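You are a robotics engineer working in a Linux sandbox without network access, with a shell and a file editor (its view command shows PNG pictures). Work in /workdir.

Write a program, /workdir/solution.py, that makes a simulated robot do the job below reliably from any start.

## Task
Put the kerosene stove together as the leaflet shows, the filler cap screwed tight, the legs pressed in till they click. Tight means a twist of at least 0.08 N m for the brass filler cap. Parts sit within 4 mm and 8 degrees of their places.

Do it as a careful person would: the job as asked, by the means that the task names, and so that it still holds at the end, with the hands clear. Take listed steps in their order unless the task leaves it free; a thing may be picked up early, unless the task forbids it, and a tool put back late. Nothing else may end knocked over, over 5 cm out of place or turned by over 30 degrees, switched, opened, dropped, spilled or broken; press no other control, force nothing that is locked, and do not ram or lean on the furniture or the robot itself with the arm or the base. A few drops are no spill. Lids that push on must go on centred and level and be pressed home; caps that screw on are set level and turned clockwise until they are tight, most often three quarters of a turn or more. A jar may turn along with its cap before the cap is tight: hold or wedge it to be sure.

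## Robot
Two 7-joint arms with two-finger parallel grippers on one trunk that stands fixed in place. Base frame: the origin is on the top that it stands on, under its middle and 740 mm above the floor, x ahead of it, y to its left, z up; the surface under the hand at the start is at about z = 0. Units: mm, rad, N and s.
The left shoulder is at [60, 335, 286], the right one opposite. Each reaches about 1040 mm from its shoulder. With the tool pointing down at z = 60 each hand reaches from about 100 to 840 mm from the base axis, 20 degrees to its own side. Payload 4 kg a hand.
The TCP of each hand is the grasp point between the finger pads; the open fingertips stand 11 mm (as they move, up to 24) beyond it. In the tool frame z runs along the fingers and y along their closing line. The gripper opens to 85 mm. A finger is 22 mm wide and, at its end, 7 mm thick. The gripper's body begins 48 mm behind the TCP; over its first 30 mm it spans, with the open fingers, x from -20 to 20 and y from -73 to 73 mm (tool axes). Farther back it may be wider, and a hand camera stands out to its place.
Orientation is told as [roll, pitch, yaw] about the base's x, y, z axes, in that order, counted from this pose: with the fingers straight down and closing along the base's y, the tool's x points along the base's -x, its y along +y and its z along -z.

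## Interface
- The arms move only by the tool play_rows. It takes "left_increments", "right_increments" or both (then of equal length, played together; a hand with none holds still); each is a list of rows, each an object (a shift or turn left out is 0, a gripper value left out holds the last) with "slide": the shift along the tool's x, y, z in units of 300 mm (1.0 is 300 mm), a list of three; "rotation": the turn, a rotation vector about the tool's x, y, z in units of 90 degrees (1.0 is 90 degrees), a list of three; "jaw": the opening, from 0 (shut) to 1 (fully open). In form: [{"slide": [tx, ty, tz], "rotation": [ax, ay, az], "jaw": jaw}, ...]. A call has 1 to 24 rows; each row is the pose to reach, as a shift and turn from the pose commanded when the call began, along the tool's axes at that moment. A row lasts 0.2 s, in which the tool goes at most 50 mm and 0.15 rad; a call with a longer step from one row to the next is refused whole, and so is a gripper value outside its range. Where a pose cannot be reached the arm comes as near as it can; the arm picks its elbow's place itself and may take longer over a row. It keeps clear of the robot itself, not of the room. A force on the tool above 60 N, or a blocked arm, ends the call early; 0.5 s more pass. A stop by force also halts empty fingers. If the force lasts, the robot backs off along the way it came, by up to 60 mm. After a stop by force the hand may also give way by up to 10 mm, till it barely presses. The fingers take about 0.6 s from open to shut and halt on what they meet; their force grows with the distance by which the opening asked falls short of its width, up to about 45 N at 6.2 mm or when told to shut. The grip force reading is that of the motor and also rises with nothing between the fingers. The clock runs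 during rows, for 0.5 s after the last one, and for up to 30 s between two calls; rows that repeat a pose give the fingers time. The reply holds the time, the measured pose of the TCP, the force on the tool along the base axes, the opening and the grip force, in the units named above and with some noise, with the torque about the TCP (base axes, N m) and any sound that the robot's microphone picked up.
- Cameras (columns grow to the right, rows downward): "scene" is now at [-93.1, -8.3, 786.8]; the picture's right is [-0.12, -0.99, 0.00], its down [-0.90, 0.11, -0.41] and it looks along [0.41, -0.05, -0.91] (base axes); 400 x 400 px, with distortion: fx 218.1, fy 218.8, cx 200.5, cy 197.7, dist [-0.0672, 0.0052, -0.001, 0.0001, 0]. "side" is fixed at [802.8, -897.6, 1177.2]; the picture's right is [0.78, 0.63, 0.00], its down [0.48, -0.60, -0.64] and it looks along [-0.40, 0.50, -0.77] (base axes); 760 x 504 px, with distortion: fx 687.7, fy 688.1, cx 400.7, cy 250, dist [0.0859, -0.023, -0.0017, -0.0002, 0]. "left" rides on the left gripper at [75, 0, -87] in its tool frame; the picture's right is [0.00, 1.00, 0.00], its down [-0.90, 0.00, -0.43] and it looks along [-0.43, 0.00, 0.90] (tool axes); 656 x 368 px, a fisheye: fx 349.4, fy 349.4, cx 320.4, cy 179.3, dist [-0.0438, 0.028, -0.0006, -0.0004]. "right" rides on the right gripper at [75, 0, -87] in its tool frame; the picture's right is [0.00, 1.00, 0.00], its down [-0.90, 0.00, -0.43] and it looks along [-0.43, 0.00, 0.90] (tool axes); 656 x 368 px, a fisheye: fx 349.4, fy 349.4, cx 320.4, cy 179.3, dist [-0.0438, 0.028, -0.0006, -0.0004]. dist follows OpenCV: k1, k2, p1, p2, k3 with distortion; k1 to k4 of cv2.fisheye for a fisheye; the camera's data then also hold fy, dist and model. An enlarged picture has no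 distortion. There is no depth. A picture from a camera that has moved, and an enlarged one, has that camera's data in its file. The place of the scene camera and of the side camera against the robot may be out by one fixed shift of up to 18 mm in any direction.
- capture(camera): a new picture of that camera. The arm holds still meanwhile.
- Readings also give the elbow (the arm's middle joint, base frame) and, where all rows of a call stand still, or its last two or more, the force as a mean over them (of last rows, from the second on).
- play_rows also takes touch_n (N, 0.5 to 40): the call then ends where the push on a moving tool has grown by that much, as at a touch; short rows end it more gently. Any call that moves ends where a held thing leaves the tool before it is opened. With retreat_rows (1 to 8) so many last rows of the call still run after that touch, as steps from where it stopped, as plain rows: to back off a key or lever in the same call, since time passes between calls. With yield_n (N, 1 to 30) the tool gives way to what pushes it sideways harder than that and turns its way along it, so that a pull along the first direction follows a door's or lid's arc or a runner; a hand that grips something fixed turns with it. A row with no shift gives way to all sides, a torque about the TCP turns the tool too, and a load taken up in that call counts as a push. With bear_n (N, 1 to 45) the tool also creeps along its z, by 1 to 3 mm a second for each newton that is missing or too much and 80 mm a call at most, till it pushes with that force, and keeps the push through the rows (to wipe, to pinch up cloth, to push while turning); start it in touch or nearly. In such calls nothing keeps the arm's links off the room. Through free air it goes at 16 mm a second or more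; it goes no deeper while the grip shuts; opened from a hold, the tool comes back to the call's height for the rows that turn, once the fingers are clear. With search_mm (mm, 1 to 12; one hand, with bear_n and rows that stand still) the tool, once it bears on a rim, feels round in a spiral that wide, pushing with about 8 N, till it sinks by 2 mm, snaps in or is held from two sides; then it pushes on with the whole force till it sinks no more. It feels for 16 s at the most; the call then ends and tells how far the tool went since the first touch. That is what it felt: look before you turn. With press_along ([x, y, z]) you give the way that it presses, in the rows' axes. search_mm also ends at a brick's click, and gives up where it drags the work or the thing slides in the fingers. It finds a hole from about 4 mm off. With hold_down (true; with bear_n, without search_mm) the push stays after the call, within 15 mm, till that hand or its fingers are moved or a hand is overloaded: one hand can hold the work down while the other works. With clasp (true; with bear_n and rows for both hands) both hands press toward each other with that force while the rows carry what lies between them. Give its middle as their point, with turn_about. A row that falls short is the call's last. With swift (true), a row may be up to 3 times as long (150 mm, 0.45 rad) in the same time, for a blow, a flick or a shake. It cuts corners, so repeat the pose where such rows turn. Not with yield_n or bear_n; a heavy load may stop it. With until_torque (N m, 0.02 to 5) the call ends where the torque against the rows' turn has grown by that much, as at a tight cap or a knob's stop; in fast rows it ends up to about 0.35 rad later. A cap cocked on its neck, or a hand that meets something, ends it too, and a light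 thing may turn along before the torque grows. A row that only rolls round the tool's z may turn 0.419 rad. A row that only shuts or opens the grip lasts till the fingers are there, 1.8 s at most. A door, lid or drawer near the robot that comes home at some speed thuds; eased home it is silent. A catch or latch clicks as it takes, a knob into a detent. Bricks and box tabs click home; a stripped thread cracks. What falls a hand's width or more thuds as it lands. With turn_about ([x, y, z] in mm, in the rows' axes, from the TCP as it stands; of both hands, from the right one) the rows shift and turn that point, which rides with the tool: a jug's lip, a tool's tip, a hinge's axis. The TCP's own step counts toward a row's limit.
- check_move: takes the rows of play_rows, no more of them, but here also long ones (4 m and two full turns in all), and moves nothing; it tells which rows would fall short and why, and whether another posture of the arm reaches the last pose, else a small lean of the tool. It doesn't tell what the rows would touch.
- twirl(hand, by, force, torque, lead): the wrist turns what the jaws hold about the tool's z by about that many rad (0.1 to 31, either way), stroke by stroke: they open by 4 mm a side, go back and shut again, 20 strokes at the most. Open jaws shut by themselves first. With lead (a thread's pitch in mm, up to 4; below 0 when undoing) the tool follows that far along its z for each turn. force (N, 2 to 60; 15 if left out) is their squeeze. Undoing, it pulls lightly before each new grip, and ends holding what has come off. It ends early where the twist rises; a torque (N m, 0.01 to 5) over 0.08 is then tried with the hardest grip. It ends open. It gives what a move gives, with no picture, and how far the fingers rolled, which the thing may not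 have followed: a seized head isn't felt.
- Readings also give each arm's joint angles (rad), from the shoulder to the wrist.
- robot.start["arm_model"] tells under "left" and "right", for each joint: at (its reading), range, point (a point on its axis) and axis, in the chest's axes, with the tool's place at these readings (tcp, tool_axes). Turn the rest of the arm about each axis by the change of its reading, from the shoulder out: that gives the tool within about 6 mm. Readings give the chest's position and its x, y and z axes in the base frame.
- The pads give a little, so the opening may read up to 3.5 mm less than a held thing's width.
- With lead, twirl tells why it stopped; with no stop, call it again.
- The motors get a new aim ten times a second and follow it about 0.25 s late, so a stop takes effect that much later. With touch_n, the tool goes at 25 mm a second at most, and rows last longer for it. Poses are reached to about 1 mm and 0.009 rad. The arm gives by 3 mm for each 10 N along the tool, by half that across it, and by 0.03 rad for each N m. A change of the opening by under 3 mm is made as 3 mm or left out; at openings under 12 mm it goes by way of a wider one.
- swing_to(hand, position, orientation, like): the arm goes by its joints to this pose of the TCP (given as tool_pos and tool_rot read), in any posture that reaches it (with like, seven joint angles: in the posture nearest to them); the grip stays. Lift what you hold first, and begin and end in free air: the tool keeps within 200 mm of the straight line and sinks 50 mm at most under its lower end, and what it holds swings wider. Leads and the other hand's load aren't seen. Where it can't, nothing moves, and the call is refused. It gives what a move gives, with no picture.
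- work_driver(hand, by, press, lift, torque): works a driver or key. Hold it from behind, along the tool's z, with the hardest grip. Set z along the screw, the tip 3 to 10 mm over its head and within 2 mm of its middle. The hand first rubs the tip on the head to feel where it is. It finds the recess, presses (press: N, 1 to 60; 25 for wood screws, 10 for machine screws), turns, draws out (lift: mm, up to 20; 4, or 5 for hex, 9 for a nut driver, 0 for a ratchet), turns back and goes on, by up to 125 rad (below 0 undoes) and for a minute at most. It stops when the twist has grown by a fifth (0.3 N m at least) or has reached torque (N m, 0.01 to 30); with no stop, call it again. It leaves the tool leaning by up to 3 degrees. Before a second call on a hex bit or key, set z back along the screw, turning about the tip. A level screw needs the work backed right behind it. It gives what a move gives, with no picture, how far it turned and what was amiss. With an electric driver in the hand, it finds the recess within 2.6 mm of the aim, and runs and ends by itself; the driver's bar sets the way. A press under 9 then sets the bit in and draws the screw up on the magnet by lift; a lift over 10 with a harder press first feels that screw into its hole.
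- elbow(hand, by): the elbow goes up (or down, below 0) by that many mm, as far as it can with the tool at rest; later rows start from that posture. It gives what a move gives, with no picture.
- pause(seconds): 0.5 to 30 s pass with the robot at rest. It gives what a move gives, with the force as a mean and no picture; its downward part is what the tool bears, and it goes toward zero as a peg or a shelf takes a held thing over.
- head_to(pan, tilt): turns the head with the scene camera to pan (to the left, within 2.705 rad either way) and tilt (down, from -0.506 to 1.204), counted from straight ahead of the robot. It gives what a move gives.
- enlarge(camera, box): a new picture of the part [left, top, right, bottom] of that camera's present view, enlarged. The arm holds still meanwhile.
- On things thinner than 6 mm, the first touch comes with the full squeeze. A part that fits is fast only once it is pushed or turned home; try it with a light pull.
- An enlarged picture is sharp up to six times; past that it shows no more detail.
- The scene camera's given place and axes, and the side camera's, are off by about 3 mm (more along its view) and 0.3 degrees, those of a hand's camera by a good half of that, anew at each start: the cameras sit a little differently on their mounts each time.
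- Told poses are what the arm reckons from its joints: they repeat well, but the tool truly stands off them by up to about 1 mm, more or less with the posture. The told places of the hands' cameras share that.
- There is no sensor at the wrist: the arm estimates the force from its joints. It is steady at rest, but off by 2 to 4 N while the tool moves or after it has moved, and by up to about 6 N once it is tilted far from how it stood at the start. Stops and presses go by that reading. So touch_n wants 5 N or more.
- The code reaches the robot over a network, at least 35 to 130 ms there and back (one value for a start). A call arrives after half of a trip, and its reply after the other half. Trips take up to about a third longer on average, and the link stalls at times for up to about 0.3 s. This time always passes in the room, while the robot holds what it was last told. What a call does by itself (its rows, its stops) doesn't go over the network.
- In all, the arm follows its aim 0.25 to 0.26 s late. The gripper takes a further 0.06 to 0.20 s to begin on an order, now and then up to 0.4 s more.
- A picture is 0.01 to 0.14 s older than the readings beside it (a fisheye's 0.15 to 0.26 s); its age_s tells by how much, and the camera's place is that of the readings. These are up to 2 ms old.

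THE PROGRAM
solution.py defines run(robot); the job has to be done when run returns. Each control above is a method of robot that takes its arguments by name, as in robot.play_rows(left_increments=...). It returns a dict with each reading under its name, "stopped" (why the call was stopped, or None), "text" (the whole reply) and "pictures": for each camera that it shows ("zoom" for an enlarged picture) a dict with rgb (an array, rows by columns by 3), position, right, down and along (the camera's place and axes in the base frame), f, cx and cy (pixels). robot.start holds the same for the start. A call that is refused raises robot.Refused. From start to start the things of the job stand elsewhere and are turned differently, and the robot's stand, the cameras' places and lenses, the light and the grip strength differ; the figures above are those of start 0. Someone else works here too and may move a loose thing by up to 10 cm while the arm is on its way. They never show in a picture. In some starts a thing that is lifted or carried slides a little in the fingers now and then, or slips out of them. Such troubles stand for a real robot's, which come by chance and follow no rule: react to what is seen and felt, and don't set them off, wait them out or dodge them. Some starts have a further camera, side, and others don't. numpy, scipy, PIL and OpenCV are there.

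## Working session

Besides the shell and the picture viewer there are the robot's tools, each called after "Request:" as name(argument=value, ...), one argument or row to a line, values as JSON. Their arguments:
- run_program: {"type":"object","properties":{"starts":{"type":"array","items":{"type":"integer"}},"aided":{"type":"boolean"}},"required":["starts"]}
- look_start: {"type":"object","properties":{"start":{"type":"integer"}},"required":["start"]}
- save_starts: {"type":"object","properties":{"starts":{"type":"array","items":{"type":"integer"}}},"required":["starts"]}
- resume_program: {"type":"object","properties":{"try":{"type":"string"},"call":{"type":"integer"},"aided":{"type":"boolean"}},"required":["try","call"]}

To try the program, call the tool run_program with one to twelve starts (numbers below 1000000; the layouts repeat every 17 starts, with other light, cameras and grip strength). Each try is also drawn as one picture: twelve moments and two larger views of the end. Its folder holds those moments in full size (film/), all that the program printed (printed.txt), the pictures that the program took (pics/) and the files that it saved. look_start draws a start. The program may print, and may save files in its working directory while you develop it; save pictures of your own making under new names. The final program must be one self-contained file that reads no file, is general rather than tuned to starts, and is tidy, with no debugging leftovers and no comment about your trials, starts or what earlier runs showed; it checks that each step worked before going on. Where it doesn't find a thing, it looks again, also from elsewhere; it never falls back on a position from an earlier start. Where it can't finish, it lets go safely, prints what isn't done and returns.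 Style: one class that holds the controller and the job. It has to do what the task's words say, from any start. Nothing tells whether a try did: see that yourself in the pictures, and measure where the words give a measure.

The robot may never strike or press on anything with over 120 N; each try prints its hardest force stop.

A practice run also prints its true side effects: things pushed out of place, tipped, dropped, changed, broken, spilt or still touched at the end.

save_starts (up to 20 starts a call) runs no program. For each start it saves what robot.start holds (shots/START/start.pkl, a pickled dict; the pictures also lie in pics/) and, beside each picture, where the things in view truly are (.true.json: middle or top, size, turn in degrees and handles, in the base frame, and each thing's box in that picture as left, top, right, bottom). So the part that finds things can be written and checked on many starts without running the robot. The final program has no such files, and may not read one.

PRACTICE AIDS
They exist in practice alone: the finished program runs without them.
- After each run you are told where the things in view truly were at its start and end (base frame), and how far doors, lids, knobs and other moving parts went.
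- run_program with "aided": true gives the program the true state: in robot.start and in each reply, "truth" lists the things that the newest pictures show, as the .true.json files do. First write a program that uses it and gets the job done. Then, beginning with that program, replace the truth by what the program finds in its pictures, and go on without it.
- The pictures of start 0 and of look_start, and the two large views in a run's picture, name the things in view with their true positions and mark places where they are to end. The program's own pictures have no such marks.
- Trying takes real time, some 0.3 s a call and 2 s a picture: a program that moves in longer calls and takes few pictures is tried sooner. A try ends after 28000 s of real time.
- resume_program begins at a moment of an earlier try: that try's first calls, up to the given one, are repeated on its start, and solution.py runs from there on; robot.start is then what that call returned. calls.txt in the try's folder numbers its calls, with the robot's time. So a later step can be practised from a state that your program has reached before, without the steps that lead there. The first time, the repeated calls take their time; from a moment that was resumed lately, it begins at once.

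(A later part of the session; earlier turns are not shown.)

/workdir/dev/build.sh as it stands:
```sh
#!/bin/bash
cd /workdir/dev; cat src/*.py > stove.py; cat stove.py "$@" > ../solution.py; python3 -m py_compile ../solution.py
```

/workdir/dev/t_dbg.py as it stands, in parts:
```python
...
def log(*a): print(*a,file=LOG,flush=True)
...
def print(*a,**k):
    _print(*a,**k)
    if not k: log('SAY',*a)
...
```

Request:
run_program(
  starts=[29,31,33,34,35,36,37,38],
  aided=false,
)

```text
start 29: the program ran to its end; ended at 1149 s after 614 calls; force stops 0; side effects: none; picture: runs/034_start29/film.png
truly, at the start (base frame, mm): stiff wick middle [218.0, 325.0, 33.0], turned -113.0 degrees; stiff wick middle [255.0, 310.0, 33.0], turned -113.0 degrees; stiff wick middle [202.0, 288.0, 33.0], turned -113.0 degrees; stiff wick middle [239.0, 273.0, 33.0], turned -113.0 degrees; stiff wick middle [187.0, 251.0, 33.0], turned -113.0 degrees; stiff wick middle [224.0, 236.0, 33.0], turned -113.0 degrees; narrow flame tube middle [379.0, 237.0, 40.0], turned -128.0 degrees; brass flame spreader middle [326.0, 412.0, 13.0], turned 163.0 degrees; wide flame tube middle [485.0, 334.0, 44.0], turned 131.0 degrees; stove top ring middle [377.0, -207.0, 8.0], turned -90.0 degrees; iron pot rest middle [276.0, -324.0, 15.0], turned -46.0 degrees; iron pot rest middle [237.0, -348.0, 15.0], turned -107.0 degrees; iron pot rest middle [263.0, -411.0, 15.0], turned 42.0 degrees; brass filler cap middle [286.0, 473.0, 9.0], turned 8.0 degrees; stove leg middle [252.0, -163.0, 74.0], turned -127.0 degrees; stove leg middle [225.0, -199.0, 74.0], turned -127.0 degrees
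truly, at the end (base frame, mm): stiff wick middle [321.0, 11.0, 79.0], turned -135.0 degrees; stiff wick middle [291.0, -5.0, 79.0], turned -135.0 degrees; stiff wick middle [262.0, 12.0, 79.0], turned -135.0 degrees; stiff wick middle [262.0, 45.0, 79.0], turned -120.0 degrees; stiff wick middle [292.0, 63.0, 79.0], turned -135.0 degrees; stiff wick middle [321.0, 46.0, 79.0], turned -135.0 degrees; narrow flame tube middle [292.0, 27.0, 119.0], turned -128.0 degrees; brass flame spreader middle [291.0, 27.0, 165.0], turned 88.0 degrees; wide flame tube middle [291.0, 28.0, 123.0], turned 69.0 degrees; stove top ring middle [291.0, 28.0, 184.0], turned -90.0 degrees; iron pot rest middle [322.0, 81.0, 197.0], turned 60.0 degrees; iron pot rest middle [231.0, 28.0, 197.0], turned 180.0 degrees; iron pot rest middle [322.0, -24.0, 197.0], turned -60.0 degrees; brass filler cap middle [205.0, 28.0, 59.0], turned -52.0 degrees; stove leg middle [366.0, 28.0, 120.0], turned -30.0 degrees; stove leg middle [254.0, 93.0, 120.0], turned -44.0 degrees
The stove is together.

start 31: the program ran to its end; ended at 1178 s after 645 calls; force stops 0; side effects: none; picture: runs/034_start31/film.png
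truly, at the start (base frame, mm): stiff wick middle [106.0, 249.0, 33.0], turned -117.0 degrees; stiff wick middle [142.0, 232.0, 33.0], turned -117.0 degrees; stiff wick middle [89.0, 214.0, 33.0], turned -117.0 degrees; stiff wick middle [124.0, 196.0, 33.0], turned -117.0 degrees; stiff wick middle [71.0, 178.0, 33.0], turned -117.0 degrees; stiff wick middle [106.0, 160.0, 33.0], turned -117.0 degrees; narrow flame tube middle [421.0, 201.0, 40.0], turned 154.0 degrees; brass flame spreader middle [255.0, 348.0, 13.0], turned -44.0 degrees; wide flame tube middle [388.0, 332.0, 44.0], turned 141.0 degrees; stove top ring middle [377.0, -207.0, 8.0], turned -90.0 degrees; iron pot rest middle [262.0, -423.0, 15.0], turned -33.0 degrees; iron pot rest middle [143.0, -281.0, 15.0], turned 172.0 degrees; iron pot rest middle [214.0, -303.0, 15.0], turned 24.0 degrees; brass filler cap middle [487.0, 439.0, 9.0], turned -156.0 degrees; stove leg middle [134.0, -96.0, 74.0], turned -109.0 degrees; stove leg middle [120.0, -138.0, 74.0], turned -109.0 degrees
truly, at the end (base frame, mm): stiff wick middle [322.0, 11.0, 79.0], turned -88.0 degrees; stiff wick middle [263.0, 45.0, 79.0], turned -136.0 degrees; stiff wick middle [292.0, -6.0, 79.0], turned -149.0 degrees; stiff wick middle [292.0, 62.0, 79.0], turned -136.0 degrees; stiff wick middle [263.0, 11.0, 79.0], turned -149.0 degrees; stiff wick middle [321.0, 45.0, 79.0], turned -150.0 degrees; narrow flame tube middle [292.0, 27.0, 119.0], turned 124.0 degrees; brass flame spreader middle [292.0, 27.0, 165.0], turned -58.0 degrees; wide flame tube middle [293.0, 27.0, 123.0], turned 84.0 degrees; stove top ring middle [292.0, 28.0, 184.0], turned -90.0 degrees; iron pot rest middle [322.0, -24.0, 197.0],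 turned -61.0 degrees; iron pot rest middle [232.0, 29.0, 197.0], turned 179.0 degrees; iron pot rest middle [323.0, 81.0, 197.0], turned 60.0 degrees; brass filler cap middle [206.0, 29.0, 59.0], turned 131.0 degrees; stove leg middle [367.0, 28.0, 120.0], turned -149.0 degrees; stove leg middle [255.0, 93.0, 120.0], turned 76.0 degrees
the wide tube is not where it was
The stove is together.

start 33: the program ran to its end; ended at 1169 s after 609 calls; force stops 0; side effects: none; picture: runs/034_start33/film.png
truly, at the start (base frame, mm): stiff wick middle [230.0, 282.0, 33.0], turned -87.0 degrees; stiff wick middle [270.0, 285.0, 33.0], turned -87.0 degrees; stiff wick middle [232.0, 242.0, 33.0], turned -87.0 degrees; stiff wick middle [272.0, 245.0, 33.0], turned -87.0 degrees; stiff wick middle [234.0, 202.0, 33.0], turned -87.0 degrees; stiff wick middle [274.0, 205.0, 33.0], turned -87.0 degrees; narrow flame tube middle [519.0, 123.0, 40.0], turned -114.0 degrees; brass flame spreader middle [393.0, 425.0, 13.0], turned 81.0 degrees; wide flame tube middle [473.0, 310.0, 44.0], turned 27.0 degrees; stove top ring middle [412.0, -242.0, 8.0], turned -90.0 degrees; iron pot rest middle [168.0, -260.0, 15.0], turned -73.0 degrees; iron pot rest middle [281.0, -447.0, 15.0], turned -94.0 degrees; iron pot rest middle [251.0, -365.0, 15.0], turned 28.0 degrees; brass filler cap middle [294.0, 399.0, 9.0], turned 21.0 degrees; stove leg middle [145.0, -134.0, 74.0], turned -106.0 degrees; stove leg middle [133.0, -177.0, 74.0], turned -106.0 degrees
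truly, at the end (base frame, mm): stiff wick middle [356.0, -23.0, 79.0], turned -121.0 degrees; stiff wick middle [326.0, -41.0, 79.0], turned -105.0 degrees; stiff wick middle [297.0, -23.0, 79.0], turned -106.0 degrees; stiff wick middle [297.0, 10.0, 79.0], turned -106.0 degrees; stiff wick middle [326.0, 27.0, 79.0], turned -105.0 degrees; stiff wick middle [356.0, 10.0, 79.0], turned -106.0 degrees; narrow flame tube middle [327.0, -7.0, 119.0], turned -115.0 degrees; brass flame spreader middle [326.0, -7.0, 165.0], turned 6.0 degrees; wide flame tube middle [327.0, -7.0, 123.0], turned -19.0 degrees; stove top ring middle [326.0, -7.0, 184.0], turned -91.0 degrees; iron pot rest middle [357.0, 45.0, 197.0], turned 60.0 degrees; iron pot rest middle [355.0, -59.0, 197.0], turned -61.0 degrees; iron pot rest middle [266.0, -6.0, 197.0], turned 178.0 degrees; brass filler cap middle [240.0, -6.0, 59.0], turned 129.0 degrees; stove leg middle [401.0, -7.0, 120.0], turned -150.0 degrees; stove leg middle [289.0, 58.0, 120.0], turned -45.0 degrees
The stove is together.

start 34: the program ran to its end; ended at 1181 s after 608 calls; force stops 0; side effects: none; picture: runs/034_start34/film.png
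truly, at the start (base frame, mm): stiff wick middle [148.0, 173.0, 33.0], turned -91.0 degrees; stiff wick middle [188.0, 172.0, 33.0], turned -91.0 degrees; stiff wick middle [148.0, 133.0, 33.0], turned -91.0 degrees; stiff wick middle [188.0, 132.0, 33.0], turned -91.0 degrees; stiff wick middle [147.0, 93.0, 33.0], turned -91.0 degrees; stiff wick middle [187.0, 92.0, 33.0], turned -91.0 degrees; narrow flame tube middle [399.0, 149.0, 40.0], turned -95.0 degrees; brass flame spreader middle [428.0, 350.0, 13.0], turned 141.0 degrees; wide flame tube middle [505.0, 225.0, 44.0], turned 105.0 degrees; stove top ring middle [374.0, -316.0, 8.0], turned -90.0 degrees; iron pot rest middle [271.0, -462.0, 15.0], turned -62.0 degrees; iron pot rest middle [159.0, -487.0, 15.0], turned 105.0 degrees; iron pot rest middle [250.0, -524.0, 15.0], turned -170.0 degrees; brass filler cap middle [275.0, 365.0, 9.0], turned -80.0 degrees; stove leg middle [148.0, -157.0, 74.0], turned -117.0 degrees; stove leg middle [128.0, -197.0, 74.0], turned -117.0 degrees
truly, at the end (base frame, mm): stiff wick middle [322.0, -60.0, 79.0], turned -120.0 degrees; stiff wick middle [293.0, -77.0, 79.0], turned -120.0 degrees; stiff wick middle [263.0, -59.0, 79.0], turned -120.0 degrees; stiff wick middle [293.0, -9.0, 79.0], turned -105.0 degrees; stiff wick middle [263.0, -26.0, 79.0], turned -119.0 degrees; stiff wick middle [321.0, -26.0, 79.0], turned -120.0 degrees; narrow flame tube middle [293.0, -43.0, 119.0], turned -95.0 degrees; brass flame spreader middle [294.0, -44.0, 165.0], turned 81.0 degrees; wide flame tube middle [293.0, -43.0, 123.0], turned 61.0 degrees; stove top ring middle [292.0, -43.0, 184.0], turned -90.0 degrees; iron pot rest middle [323.0, 9.0, 197.0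], turned 60.0 degrees; iron pot rest middle [232.0, -43.0, 197.0], turned 180.0 degrees; iron pot rest middle [322.0, -95.0, 197.0], turned -60.0 degrees; brass filler cap middle [206.0, -43.0, 59.0], turned 28.0 degrees; stove leg middle [367.0, -43.0, 120.0], turned -165.0 degrees; stove leg middle [255.0, 22.0, 120.0], turned -45.0 degrees
The stove is together.

start 35: the program ran to its end; ended at 1217 s after 631 calls; force stops 0; side effects: none; picture: runs/034_start35/film.png
truly, at the start (base frame, mm): stiff wick middle [139.0, 103.0, 33.0], turned -84.0 degrees; stiff wick middle [179.0, 107.0, 33.0], turned -84.0 degrees; stiff wick middle [143.0, 64.0, 33.0], turned -84.0 degrees; stiff wick middle [183.0, 68.0, 33.0], turned -84.0 degrees; stiff wick middle [147.0, 24.0, 33.0], turned -84.0 degrees; stiff wick middle [187.0, 28.0, 33.0], turned -84.0 degrees; narrow flame tube middle [542.0, -3.0, 40.0], turned 2.0 degrees; brass flame spreader middle [266.0, 200.0, 13.0], turned 157.0 degrees; wide flame tube middle [392.0, 159.0, 44.0], turned -120.0 degrees; stove top ring middle [377.0, -348.0, 8.0], turned -90.0 degrees; iron pot rest middle [131.0, -476.0, 15.0], turned -8.0 degrees; iron pot rest middle [195.0, -562.0, 15.0], turned -132.0 degrees; iron pot rest middle [314.0, -585.0, 15.0], turned 49.0 degrees; brass filler cap middle [43.0, 215.0, 9.0], turned 166.0 degrees; stove leg middle [136.0, -270.0, 74.0], turned -56.0 degrees; stove leg middle [161.0, -307.0, 74.0], turned -56.0 degrees
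truly, at the end (base frame, mm): stiff wick middle [321.0, -129.0, 79.0], turned -126.0 degrees; stiff wick middle [291.0, -147.0, 79.0], turned -122.0 degrees; stiff wick middle [262.0, -129.0, 79.0], turned -126.0 degrees; stiff wick middle [262.0, -95.0, 79.0], turned -100.0 degrees; stiff wick middle [292.0, -78.0, 79.0], turned -120.0 degrees; stiff wick middle [321.0, -96.0, 79.0], turned -105.0 degrees; narrow flame tube middle [291.0, -114.0, 119.0], turned -29.0 degrees; brass flame spreader middle [292.0, -114.0, 165.0], turned 126.0 degrees; wide flame tube middle [291.0, -112.0, 123.0], turned -44.0 degrees; stove top ring middle [291.0, -113.0, 184.0], turned -91.0 degrees; iron pot rest middle [322.0, -61.0, 197.0], turned 60.0 degrees; iron pot rest middle [231.0, -112.0, 197.0], turned 180.0 degrees; iron pot rest middle [321.0, -166.0, 197.0], turned -60.0 degrees; brass filler cap middle [205.0, -112.0, 59.0], turned -66.0 degrees; stove leg middle [366.0, -113.0, 120.0], turned -90.0 degrees; stove leg middle [254.0, -48.0, 120.0], turned -1.0 degrees
The stove is together.

start 36: the program ran to its end; ended at 1241 s after 644 calls; force stops 0; side effects: none; picture: runs/034_start36/film.png
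truly, at the start (base frame, mm): stiff wick middle [320.0, 251.0, 33.0], turned -83.0 degrees; stiff wick middle [360.0, 256.0, 33.0], turned -83.0 degrees; stiff wick middle [325.0, 211.0, 33.0], turned -83.0 degrees; stiff wick middle [365.0, 216.0, 33.0], turned -83.0 degrees; stiff wick middle [330.0, 172.0, 33.0], turned -83.0 degrees; stiff wick middle [370.0, 177.0, 33.0], turned -83.0 degrees; narrow flame tube middle [266.0, 348.0, 40.0], turned -166.0 degrees; brass flame spreader middle [175.0, 388.0, 13.0], turned 143.0 degrees; wide flame tube middle [458.0, 368.0, 44.0], turned 161.0 degrees; stove top ring middle [377.0, -207.0, 8.0], turned -90.0 degrees; iron pot rest middle [224.0, -316.0, 15.0], turned -159.0 degrees; iron pot rest middle [149.0, -265.0, 15.0], turned -101.0 degrees; iron pot rest middle [158.0, -401.0, 15.0], turned 33.0 degrees; brass filler cap middle [127.0, 139.0, 9.0], turned 156.0 degrees; stove leg middle [134.0, -128.0, 74.0], turned -113.0 degrees; stove leg middle [116.0, -169.0, 74.0], turned -113.0 degrees
truly, at the end (base frame, mm): stiff wick middle [292.0, -5.0, 79.0], turned -89.0 degrees; stiff wick middle [321.0, 11.0, 79.0], turned -90.0 degrees; stiff wick middle [263.0, 46.0, 79.0], turned -90.0 degrees; stiff wick middle [263.0, 12.0, 79.0], turned -90.0 degrees; stiff wick middle [321.0, 45.0, 79.0], turned -92.0 degrees; stiff wick middle [292.0, 63.0, 79.0], turned -77.0 degrees; narrow flame tube middle [292.0, 28.0, 119.0], turned 178.0 degrees; brass flame spreader middle [292.0, 27.0, 165.0], turned -101.0 degrees; wide flame tube middle [293.0, 27.0, 123.0], turned 89.0 degrees; stove top ring middle [292.0, 28.0, 184.0], turned -90.0 degrees; iron pot rest middle [232.0, 29.0, 197.0], turned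 179.0 degrees; iron pot rest middle [323.0, 81.0, 197.0], turned 60.0 degrees; iron pot rest middle [322.0, -24.0, 197.0], turned -60.0 degrees; brass filler cap middle [206.0, 29.0, 59.0], turned 113.0 degrees; stove leg middle [367.0, 28.0, 120.0], turned 30.0 degrees; stove leg middle [255.0, 94.0, 120.0], turned -45.0 degrees
the spreader is not where it was
The stove is together.

start 37: the program ran to its end; ended at 1289 s after 677 calls; force stops 0; side effects: none; picture: runs/034_start37/film.png
truly, at the start (base frame, mm): stiff wick middle [256.0, -245.0, 33.0], turned -20.0 degrees; stiff wick middle [269.0, -208.0, 33.0], turned -20.0 degrees; stiff wick middle [293.0, -259.0, 33.0], turned -20.0 degrees; stiff wick middle [307.0, -221.0, 33.0], turned -20.0 degrees; stiff wick middle [331.0, -273.0, 33.0], turned -20.0 degrees; stiff wick middle [344.0, -235.0, 33.0], turned -20.0 degrees; narrow flame tube middle [34.0, 165.0, 40.0], turned 87.0 degrees; brass flame spreader middle [49.0, -102.0, 13.0], turned 8.0 degrees; wide flame tube middle [190.0, 1.0, 44.0], turned 101.0 degrees; stove top ring middle [702.0, 23.0, 8.0], turned 0.0 degrees; iron pot rest middle [851.0, -84.0, 15.0], turned 44.0 degrees; iron pot rest middle [756.0, -254.0, 15.0], turned -149.0 degrees; iron pot rest middle [901.0, -263.0, 15.0], turned -52.0 degrees; brass filler cap middle [331.0, 147.0, 9.0], turned 111.0 degrees; stove leg middle [578.0, -205.0, 74.0], turned -28.0 degrees; stove leg middle [618.0, -226.0, 74.0], turned -28.0 degrees
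truly, at the end (base frame, mm): stiff wick middle [484.0, -33.0, 79.0], turned 15.0 degrees; stiff wick middle [450.0, -91.0, 79.0], turned -1.0 degrees; stiff wick middle [500.0, -62.0, 79.0], turned -1.0 degrees; stiff wick middle [433.0, -62.0, 79.0], turned 0.0 degrees; stiff wick middle [484.0, -91.0, 79.0], turned 3.0 degrees; stiff wick middle [450.0, -32.0, 79.0], turned -1.0 degrees; narrow flame tube middle [467.0, -61.0, 119.0], turned 28.0 degrees; brass flame spreader middle [468.0, -61.0, 165.0], turned 53.0 degrees; wide flame tube middle [468.0, -61.0, 123.0], turned 120.0 degrees; stove top ring middle [467.0, -62.0, 184.0], turned -1.0 degrees; iron pot rest middle [466.0, -122.0, 197.0], turned -91.0 degrees; iron pot rest middle [415.0, -30.0, 197.0], turned 149.0 degrees; iron pot rest middle [520.0, -32.0, 197.0], turned 29.0 degrees; brass filler cap middle [466.0, -148.0, 59.0], turned 84.0 degrees; stove leg middle [467.0, 13.0, 120.0], turned 59.0 degrees; stove leg middle [401.0, -99.0, 120.0], turned 165.0 degrees
the right hand has no free way
the rest cannot be put there as it is held
The stove is together.

start 38: the program ran to its end; ended at 1198 s after 633 calls; force stops 0; side effects: none; picture: runs/034_start38/film.png
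truly, at the start (base frame, mm): stiff wick middle [219.0, 353.0, 33.0], turned -76.0 degrees; stiff wick middle [257.0, 363.0, 33.0], turned -76.0 degrees; stiff wick middle [228.0, 314.0, 33.0], turned -76.0 degrees; stiff wick middle [267.0, 324.0, 33.0], turned -76.0 degrees; stiff wick middle [238.0, 276.0, 33.0], turned -76.0 degrees; stiff wick middle [277.0, 285.0, 33.0], turned -76.0 degrees; narrow flame tube middle [325.0, 407.0, 40.0], turned 103.0 degrees; brass flame spreader middle [462.0, 555.0, 13.0], turned 23.0 degrees; wide flame tube middle [460.0, 395.0, 44.0], turned 53.0 degrees; stove top ring middle [377.0, -136.0, 8.0], turned -90.0 degrees; iron pot rest middle [135.0, -15.0, 15.0], turned -173.0 degrees; iron pot rest middle [54.0, -217.0, 15.0], turned 32.0 degrees; iron pot rest middle [165.0, -246.0, 15.0], turned 132.0 degrees; brass filler cap middle [239.0, 463.0, 9.0], turned -159.0 degrees; stove leg middle [252.0, -95.0, 74.0], turned -103.0 degrees; stove leg middle [242.0, -139.0, 74.0], turned -103.0 degrees
truly, at the end (base frame, mm): stiff wick middle [290.0, 64.0, 79.0], turned -1.0 degrees; stiff wick middle [320.0, 82.0, 79.0], turned -104.0 degrees; stiff wick middle [261.0, 115.0, 79.0], turned -90.0 degrees; stiff wick middle [261.0, 81.0, 79.0], turned -90.0 degrees; stiff wick middle [290.0, 132.0, 79.0], turned -90.0 degrees; stiff wick middle [320.0, 116.0, 79.0], turned -90.0 degrees; narrow flame tube middle [291.0, 98.0, 119.0], turned 44.0 degrees; brass flame spreader middle [291.0, 97.0, 165.0], turned -52.0 degrees; wide flame tube middle [291.0, 98.0, 123.0], turned -37.0 degrees; stove top ring middle [291.0, 98.0, 184.0], turned -90.0 degrees; iron pot rest middle [321.0, 150.0, 197.0], turned 60.0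 degrees; iron pot rest middle [322.0, 46.0, 197.0], turned -60.0 degrees; iron pot rest middle [231.0, 98.0, 197.0], turned -179.0 degrees; brass filler cap middle [205.0, 98.0, 59.0], turned 145.0 degrees; stove leg middle [366.0, 99.0, 120.0], turned -30.0 degrees; stove leg middle [253.0, 163.0, 120.0], turned 91.0 degrees
The stove is together.
```

```bash
cd /workdir/dev; cat > chk.py <<'EOF'
import sys,glob,re
for d in sorted(glob.glob('/workdir/runs/%s*'%sys.argv[1])):
    t=open(d+'/log.txt').read()
    print(d[-11:],'snaps',t.count('heard: snap'),'thuds',t.count('thud'),'torque',[l[-90:] for l in t.split('\n') if 'twirl' in l and 'torque' in l.split('}')[-1]][-1:], t.strip().split('\n')[-1])
EOF
python3 chk.py 034; ls /workdir/runs/034_start37 | grep -v "^[ov][0-9]\|^ck"; grep -n -B14 -A12 "SAY the right hand has no free way" /workdir/runs/034_start37/log.txt | cut -c1-170; grep -n -B8 -A14 "SAY the rest cannot" /workdir/runs/034_start37/log.txt | cut -c1-170
```

```text
034_start29 snaps 3 thuds 0 torque [' rolled: 0.017 | strokes: 3 | stopped: the twist at the wrist rose to the torque asked for'] END cpu 187.955205432 clock 1148.5
034_start31 snaps 3 thuds 0 torque ['rs rolled: 0.0 | strokes: 2 | stopped: the twist at the wrist rose to the torque asked for'] END cpu 197.49764977 clock 1178.5
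034_start33 snaps 3 thuds 0 torque [' rolled: 0.017 | strokes: 2 | stopped: the twist at the wrist rose to the torque asked for'] END cpu 200.285523981 clock 1169.3
034_start34 snaps 3 thuds 0 torque [' rolled: 0.017 | strokes: 2 | stopped: the twist at the wrist rose to the torque asked for'] END cpu 208.619878841 clock 1180.5
034_start35 snaps 3 thuds 0 torque [' rolled: 0.017 | strokes: 3 | stopped: the twist at the wrist rose to the torque asked for'] END cpu 205.531895098 clock 1217.3
034_start36 snaps 3 thuds 0 torque ['rs rolled: 0.0 | strokes: 2 | stopped: the twist at the wrist rose to the torque asked for'] END cpu 228.203072064 clock 1241.3
034_start37 snaps 3 thuds 0 torque ['rs rolled: 0.0 | strokes: 2 | stopped: the twist at the wrist rose to the torque asked for'] END cpu 228.085216329 clock 1289.1
034_start38 snaps 3 thuds 0 torque [' rolled: 0.035 | strokes: 2 | stopped: the twist at the wrist rose to the torque asked for'] END cpu 199.950151541 clock 1197.5
calls.txt
film
film.png
log.txt
pics
printed.txt
solution.py
806-  #606 1133.5 swing r [853.1, -302.2, 275.1] [-0.004, -0.522, 0.665] F [-0.2, 1.4, 1.7] w 53.2  [-0.096, 1.038, 0.023, 0.391, -0.38, 1.333, -2.354] 
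807-  #607 1135.2 play_ r [853.0, -302.0, 126.4] [-0.005, -0.524, 0.665] F [-0.5, 0.2, 1.7] w 53.2   
808-  view 105 right zoom 2.9
809-  fit rest [105] s=0.70 at [ 902.59 -263.45   -0.49] moved [-0.78 -0.36 -0.49] [0.   0.   0.35]
810-  #610 1137.8 play_ r [885.7, -276.8, 56.0] [-0.005, -0.523, 0.666] F [-0.5, 0.6, 2.2] w 53.2   
811-  #611 1138.6 play_ r [883.8, -278.9, 52.1] [-0.005, -0.524, 0.665] F [-0.2, -0.2, 1.6] w 53.2   
812-  #612 1139.4 play_ r [884.4, -277.1, 54.2] [-0.005, -0.521, 0.667] F [-1.1, -0.3, 1.7] w 53.2   
813-  view 106 right zoom 1.9
814-  fit rest [105, 106] s=0.64 at [ 902.79 -263.31   -0.29] moved [0.2  0.14 0.2 ] [0.   0.   0.43]
815-  #615 1141.9 play_ r [884.6, -277.8, 53.8] [0.009, -0.522, 0.675] F [-0.1, 0.0, 1.5] w 53.2   
816-  #616 1143.8 play_ r [893.1, -270.4, 34.7] [0.009, -0.522, 0.675] F [-1.0, 0.1, 1.9] w 53.2 {'touch_n': 9}  
817-  #617 1145.0 play_ r [893.2, -270.5, 35.1] [0.009, -0.522, 0.675] F [-1.4, 0.1, 1.8] w 43.2   
818-  #618 1147.4 play_ r [893.3, -270.3, 80.7] [0.009, -0.522, 0.675] F [-0.3, 1.2, 0.3] w 43.2 {'touch_n': 20}  
819-  #619 1150.3 swing l [388.1, 423.1, 390.9] [0.002, -0.003, -2.36] F [0.7, -0.8, -1.0] w 14.0  [-0.204, 0.063, 0.086, 1.524, -0.009, 1.557, -0.492] 
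820:SAY the right hand has no free way
821-SAY the rest cannot be put there as it is held
822-  #620 1163.3 play_ r [892.8, -270.5, 110.7] [0.009, -0.522, 0.677] F [0.0, 0.1, 0.9] w 42.8   
823-REFUSED swing_to {'hand': 'right', 'position': [696.3404697237113, 0.04755950373973844, 80.25154216122897], 'orientation': [0.0615381951760432, 0.27000099901146113, -
824-  #620 1163.3 swing r [892.8, -270.5, 110.7] [0.009, -0.522, 0.677] F [0.0, 0.1, 0.9] w 42.8  [-0.052, 1.274, 0.026, 0.393, -0.417, 1.11, -2.29] 
825-  #621 1165.4 play_ r [879.4, -237.1, 102.0] [-0.126, -0.459, 0.96] F [-0.4, -0.2, 1.8] w 42.8 {'touch_n': 14}  
826-  #622 1167.6 play_ r [863.6, -204.8, 95.1] [-0.213, -0.365, 1.234] F [-0.1, -1.0, 1.1] w 42.8 {'touch_n': 14}  
827-  #623 1169.6 play_ r [848.3, -173.2, 92.0] [-0.278, -0.263, 1.482] F [-0.4, -0.2, 1.2] w 42.8 {'touch_n': 14}  
828-  #624 1171.6 play_ r [827.8, -145.2, 86.5] [-0.313, -0.152, 1.737] F [-0.7, -1.4, 0.7] w 42.8 {'touch_n': 14}  
829-  #625 1173.5 play_ r [808.4, -116.7, 83.4] [-0.311, -0.037, 1.983] F [0.6, 0.7, 1.4] w 42.8 {'touch_n': 14}  
830-  #626 1175.5 play_ r [787.8, -90.0, 80.6] [-0.283, 0.067, 2.244] F [0.1, -0.7, 0.2] w 42.8 {'touch_n': 14}  
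831-  #627 1177.3 play_ r [766.0, -66.8, 80.2] [-0.22, 0.152, 2.499] F [-0.4, -1.6, 2.1] w 42.8 {'touch_n': 14}  
832-  #628 1179.3 play_ r [743.4, -42.0, 79.1] [-0.141, 0.225, 2.784] F [-1.2, 0.5, 0.5] w 42.8 {'touch_n': 14}  
813-  view 106 right zoom 1.9
814-  fit rest [105, 106] s=0.64 at [ 902.79 -263.31   -0.29] moved [0.2  0.14 0.2 ] [0.   0.   0.43]
815-  #615 1141.9 play_ r [884.6, -277.8, 53.8] [0.009, -0.522, 0.675] F [-0.1, 0.0, 1.5] w 53.2   
816-  #616 1143.8 play_ r [893.1, -270.4, 34.7] [0.009, -0.522, 0.675] F [-1.0, 0.1, 1.9] w 53.2 {'touch_n': 9}  
817-  #617 1145.0 play_ r [893.2, -270.5, 35.1] [0.009, -0.522, 0.675] F [-1.4, 0.1, 1.8] w 43.2   
818-  #618 1147.4 play_ r [893.3, -270.3, 80.7] [0.009, -0.522, 0.675] F [-0.3, 1.2, 0.3] w 43.2 {'touch_n': 20}  
819-  #619 1150.3 swing l [388.1, 423.1, 390.9] [0.002, -0.003, -2.36] F [0.7, -0.8, -1.0] w 14.0  [-0.204, 0.063, 0.086, 1.524, -0.009, 1.557, -0.492] 
820-SAY the right hand has no free way
821:SAY the rest cannot be put there as it is held
822-  #620 1163.3 play_ r [892.8, -270.5, 110.7] [0.009, -0.522, 0.677] F [0.0, 0.1, 0.9] w 42.8   
823-REFUSED swing_to {'hand': 'right', 'position': [696.3404697237113, 0.04755950373973844, 80.25154216122897], 'orientation': [0.0615381951760432, 0.27000099901146113, -
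824-  #620 1163.3 swing r [892.8, -270.5, 110.7] [0.009, -0.522, 0.677] F [0.0, 0.1, 0.9] w 42.8  [-0.052, 1.274, 0.026, 0.393, -0.417, 1.11, -2.29] 
825-  #621 1165.4 play_ r [879.4, -237.1, 102.0] [-0.126, -0.459, 0.96] F [-0.4, -0.2, 1.8] w 42.8 {'touch_n': 14}  
826-  #622 1167.6 play_ r [863.6, -204.8, 95.1] [-0.213, -0.365, 1.234] F [-0.1, -1.0, 1.1] w 42.8 {'touch_n': 14}  
827-  #623 1169.6 play_ r [848.3, -173.2, 92.0] [-0.278, -0.263, 1.482] F [-0.4, -0.2, 1.2] w 42.8 {'touch_n': 14}  
828-  #624 1171.6 play_ r [827.8, -145.2, 86.5] [-0.313, -0.152, 1.737] F [-0.7, -1.4, 0.7] w 42.8 {'touch_n': 14}  
829-  #625 1173.5 play_ r [808.4, -116.7, 83.4] [-0.311, -0.037, 1.983] F [0.6, 0.7, 1.4] w 42.8 {'touch_n': 14}  
830-  #626 1175.5 play_ r [787.8, -90.0, 80.6] [-0.283, 0.067, 2.244] F [0.1, -0.7, 0.2] w 42.8 {'touch_n': 14}  
831-  #627 1177.3 play_ r [766.0, -66.8, 80.2] [-0.22, 0.152, 2.499] F [-0.4, -1.6, 2.1] w 42.8 {'touch_n': 14}  
832-  #628 1179.3 play_ r [743.4, -42.0, 79.1] [-0.141, 0.225, 2.784] F [-1.2, 0.5, 0.5] w 42.8 {'touch_n': 14}  
833-  #629 1181.1 play_ r [719.8, -20.8, 80.3] [-0.038, 0.263, 3.065] F [-0.5, -1.3, 1.0] w 42.8 {'touch_n': 14}  
834-  #630 1182.9 play_ r [696.8, -0.1, 80.1] [0.052, 0.272, -2.922] F [0.2, -1.4, 0.6] w 42.8 {'touch_n': 14}  
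835-  #631 1190.1 swing r [431.8, 139.2, 108.8] [0.009, -0.522, -0.005] F [1.0, -0.2, 1.5] w 42.8  [1.126, 0.752, -0.012, 1.578, 0.763, 0.721, 1.443] 
```

View /workdir/runs/034_start37/film.png

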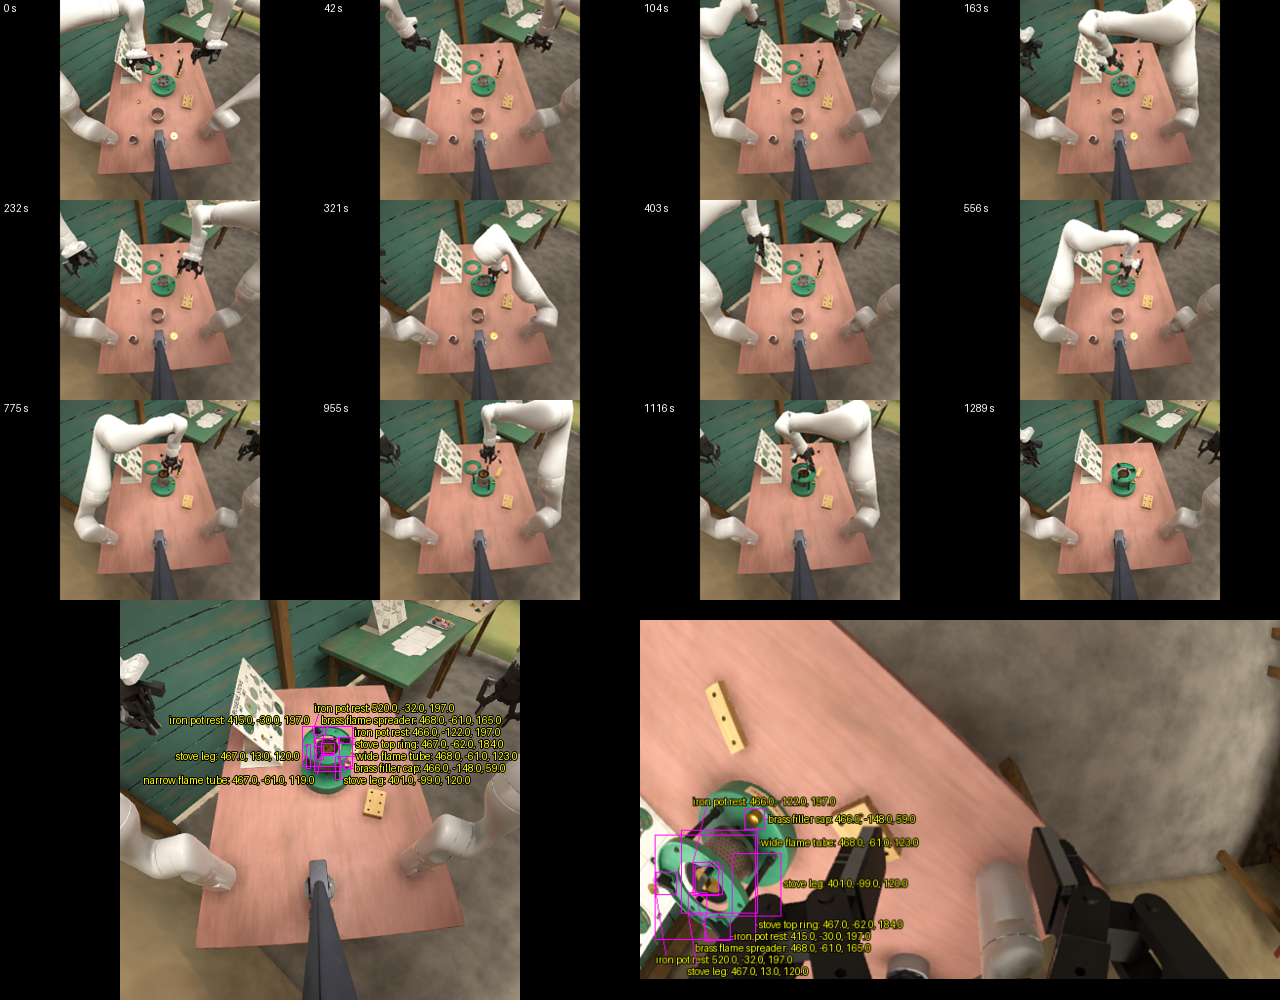

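```bash
cd /workdir/dev; ./build.sh; cmp stove.py ../solution.py && cp ../solution.py final_035.py; grep -n "#" ../solution.py | grep -v "\-\-\-\-"; grep -n "open(\|pickle\|truth\|imwrite\|print(\|^class \|^import\|^from" ../solution.py; tail -5 ../solution.py; wc -l ../solution.py
```

```text
21:SURE = 0.2  # the merit from which a thing counts as found
22:FINEST = 0.22  # mm to a pixel; the models are no truer than that
285:# The wicks and the legs come standing in the holes of wooden blocks.
328:# The tilts about y, in degrees, at which a part can come to rest on the table, the handiest first.
335:# The leaflet's steps: the part, what takes it, its place there, and how deep it goes in.
1028:for slim_grip in GRIPS["wick"] + GRIPS["leg"]:  # the camera cannot tell how far a part has slid that it sees end on
6:from functools import lru_cache
7:from itertools import islice
8:from types import SimpleNamespace as Record
10:import cv2
11:import numpy as np
12:from scipy.ndimage import map_coordinates, uniform_filter
13:from scipy.spatial import cKDTree
14:from scipy.spatial.transform import Rotation
1073:class StoveBuilder:
1115:            print(trouble)
2184:        print("Not done: " + ", ".join(left) if left else "The stove is together.")
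        print("Not done: " + ", ".join(left) if left else "The stove is together.")


def run(robot):
    StoveBuilder(robot).run()
2188 ../solution.pygrep: warning: stray \ before -
grep: warning: stray \ before -
grep: warning: stray \ before -
```

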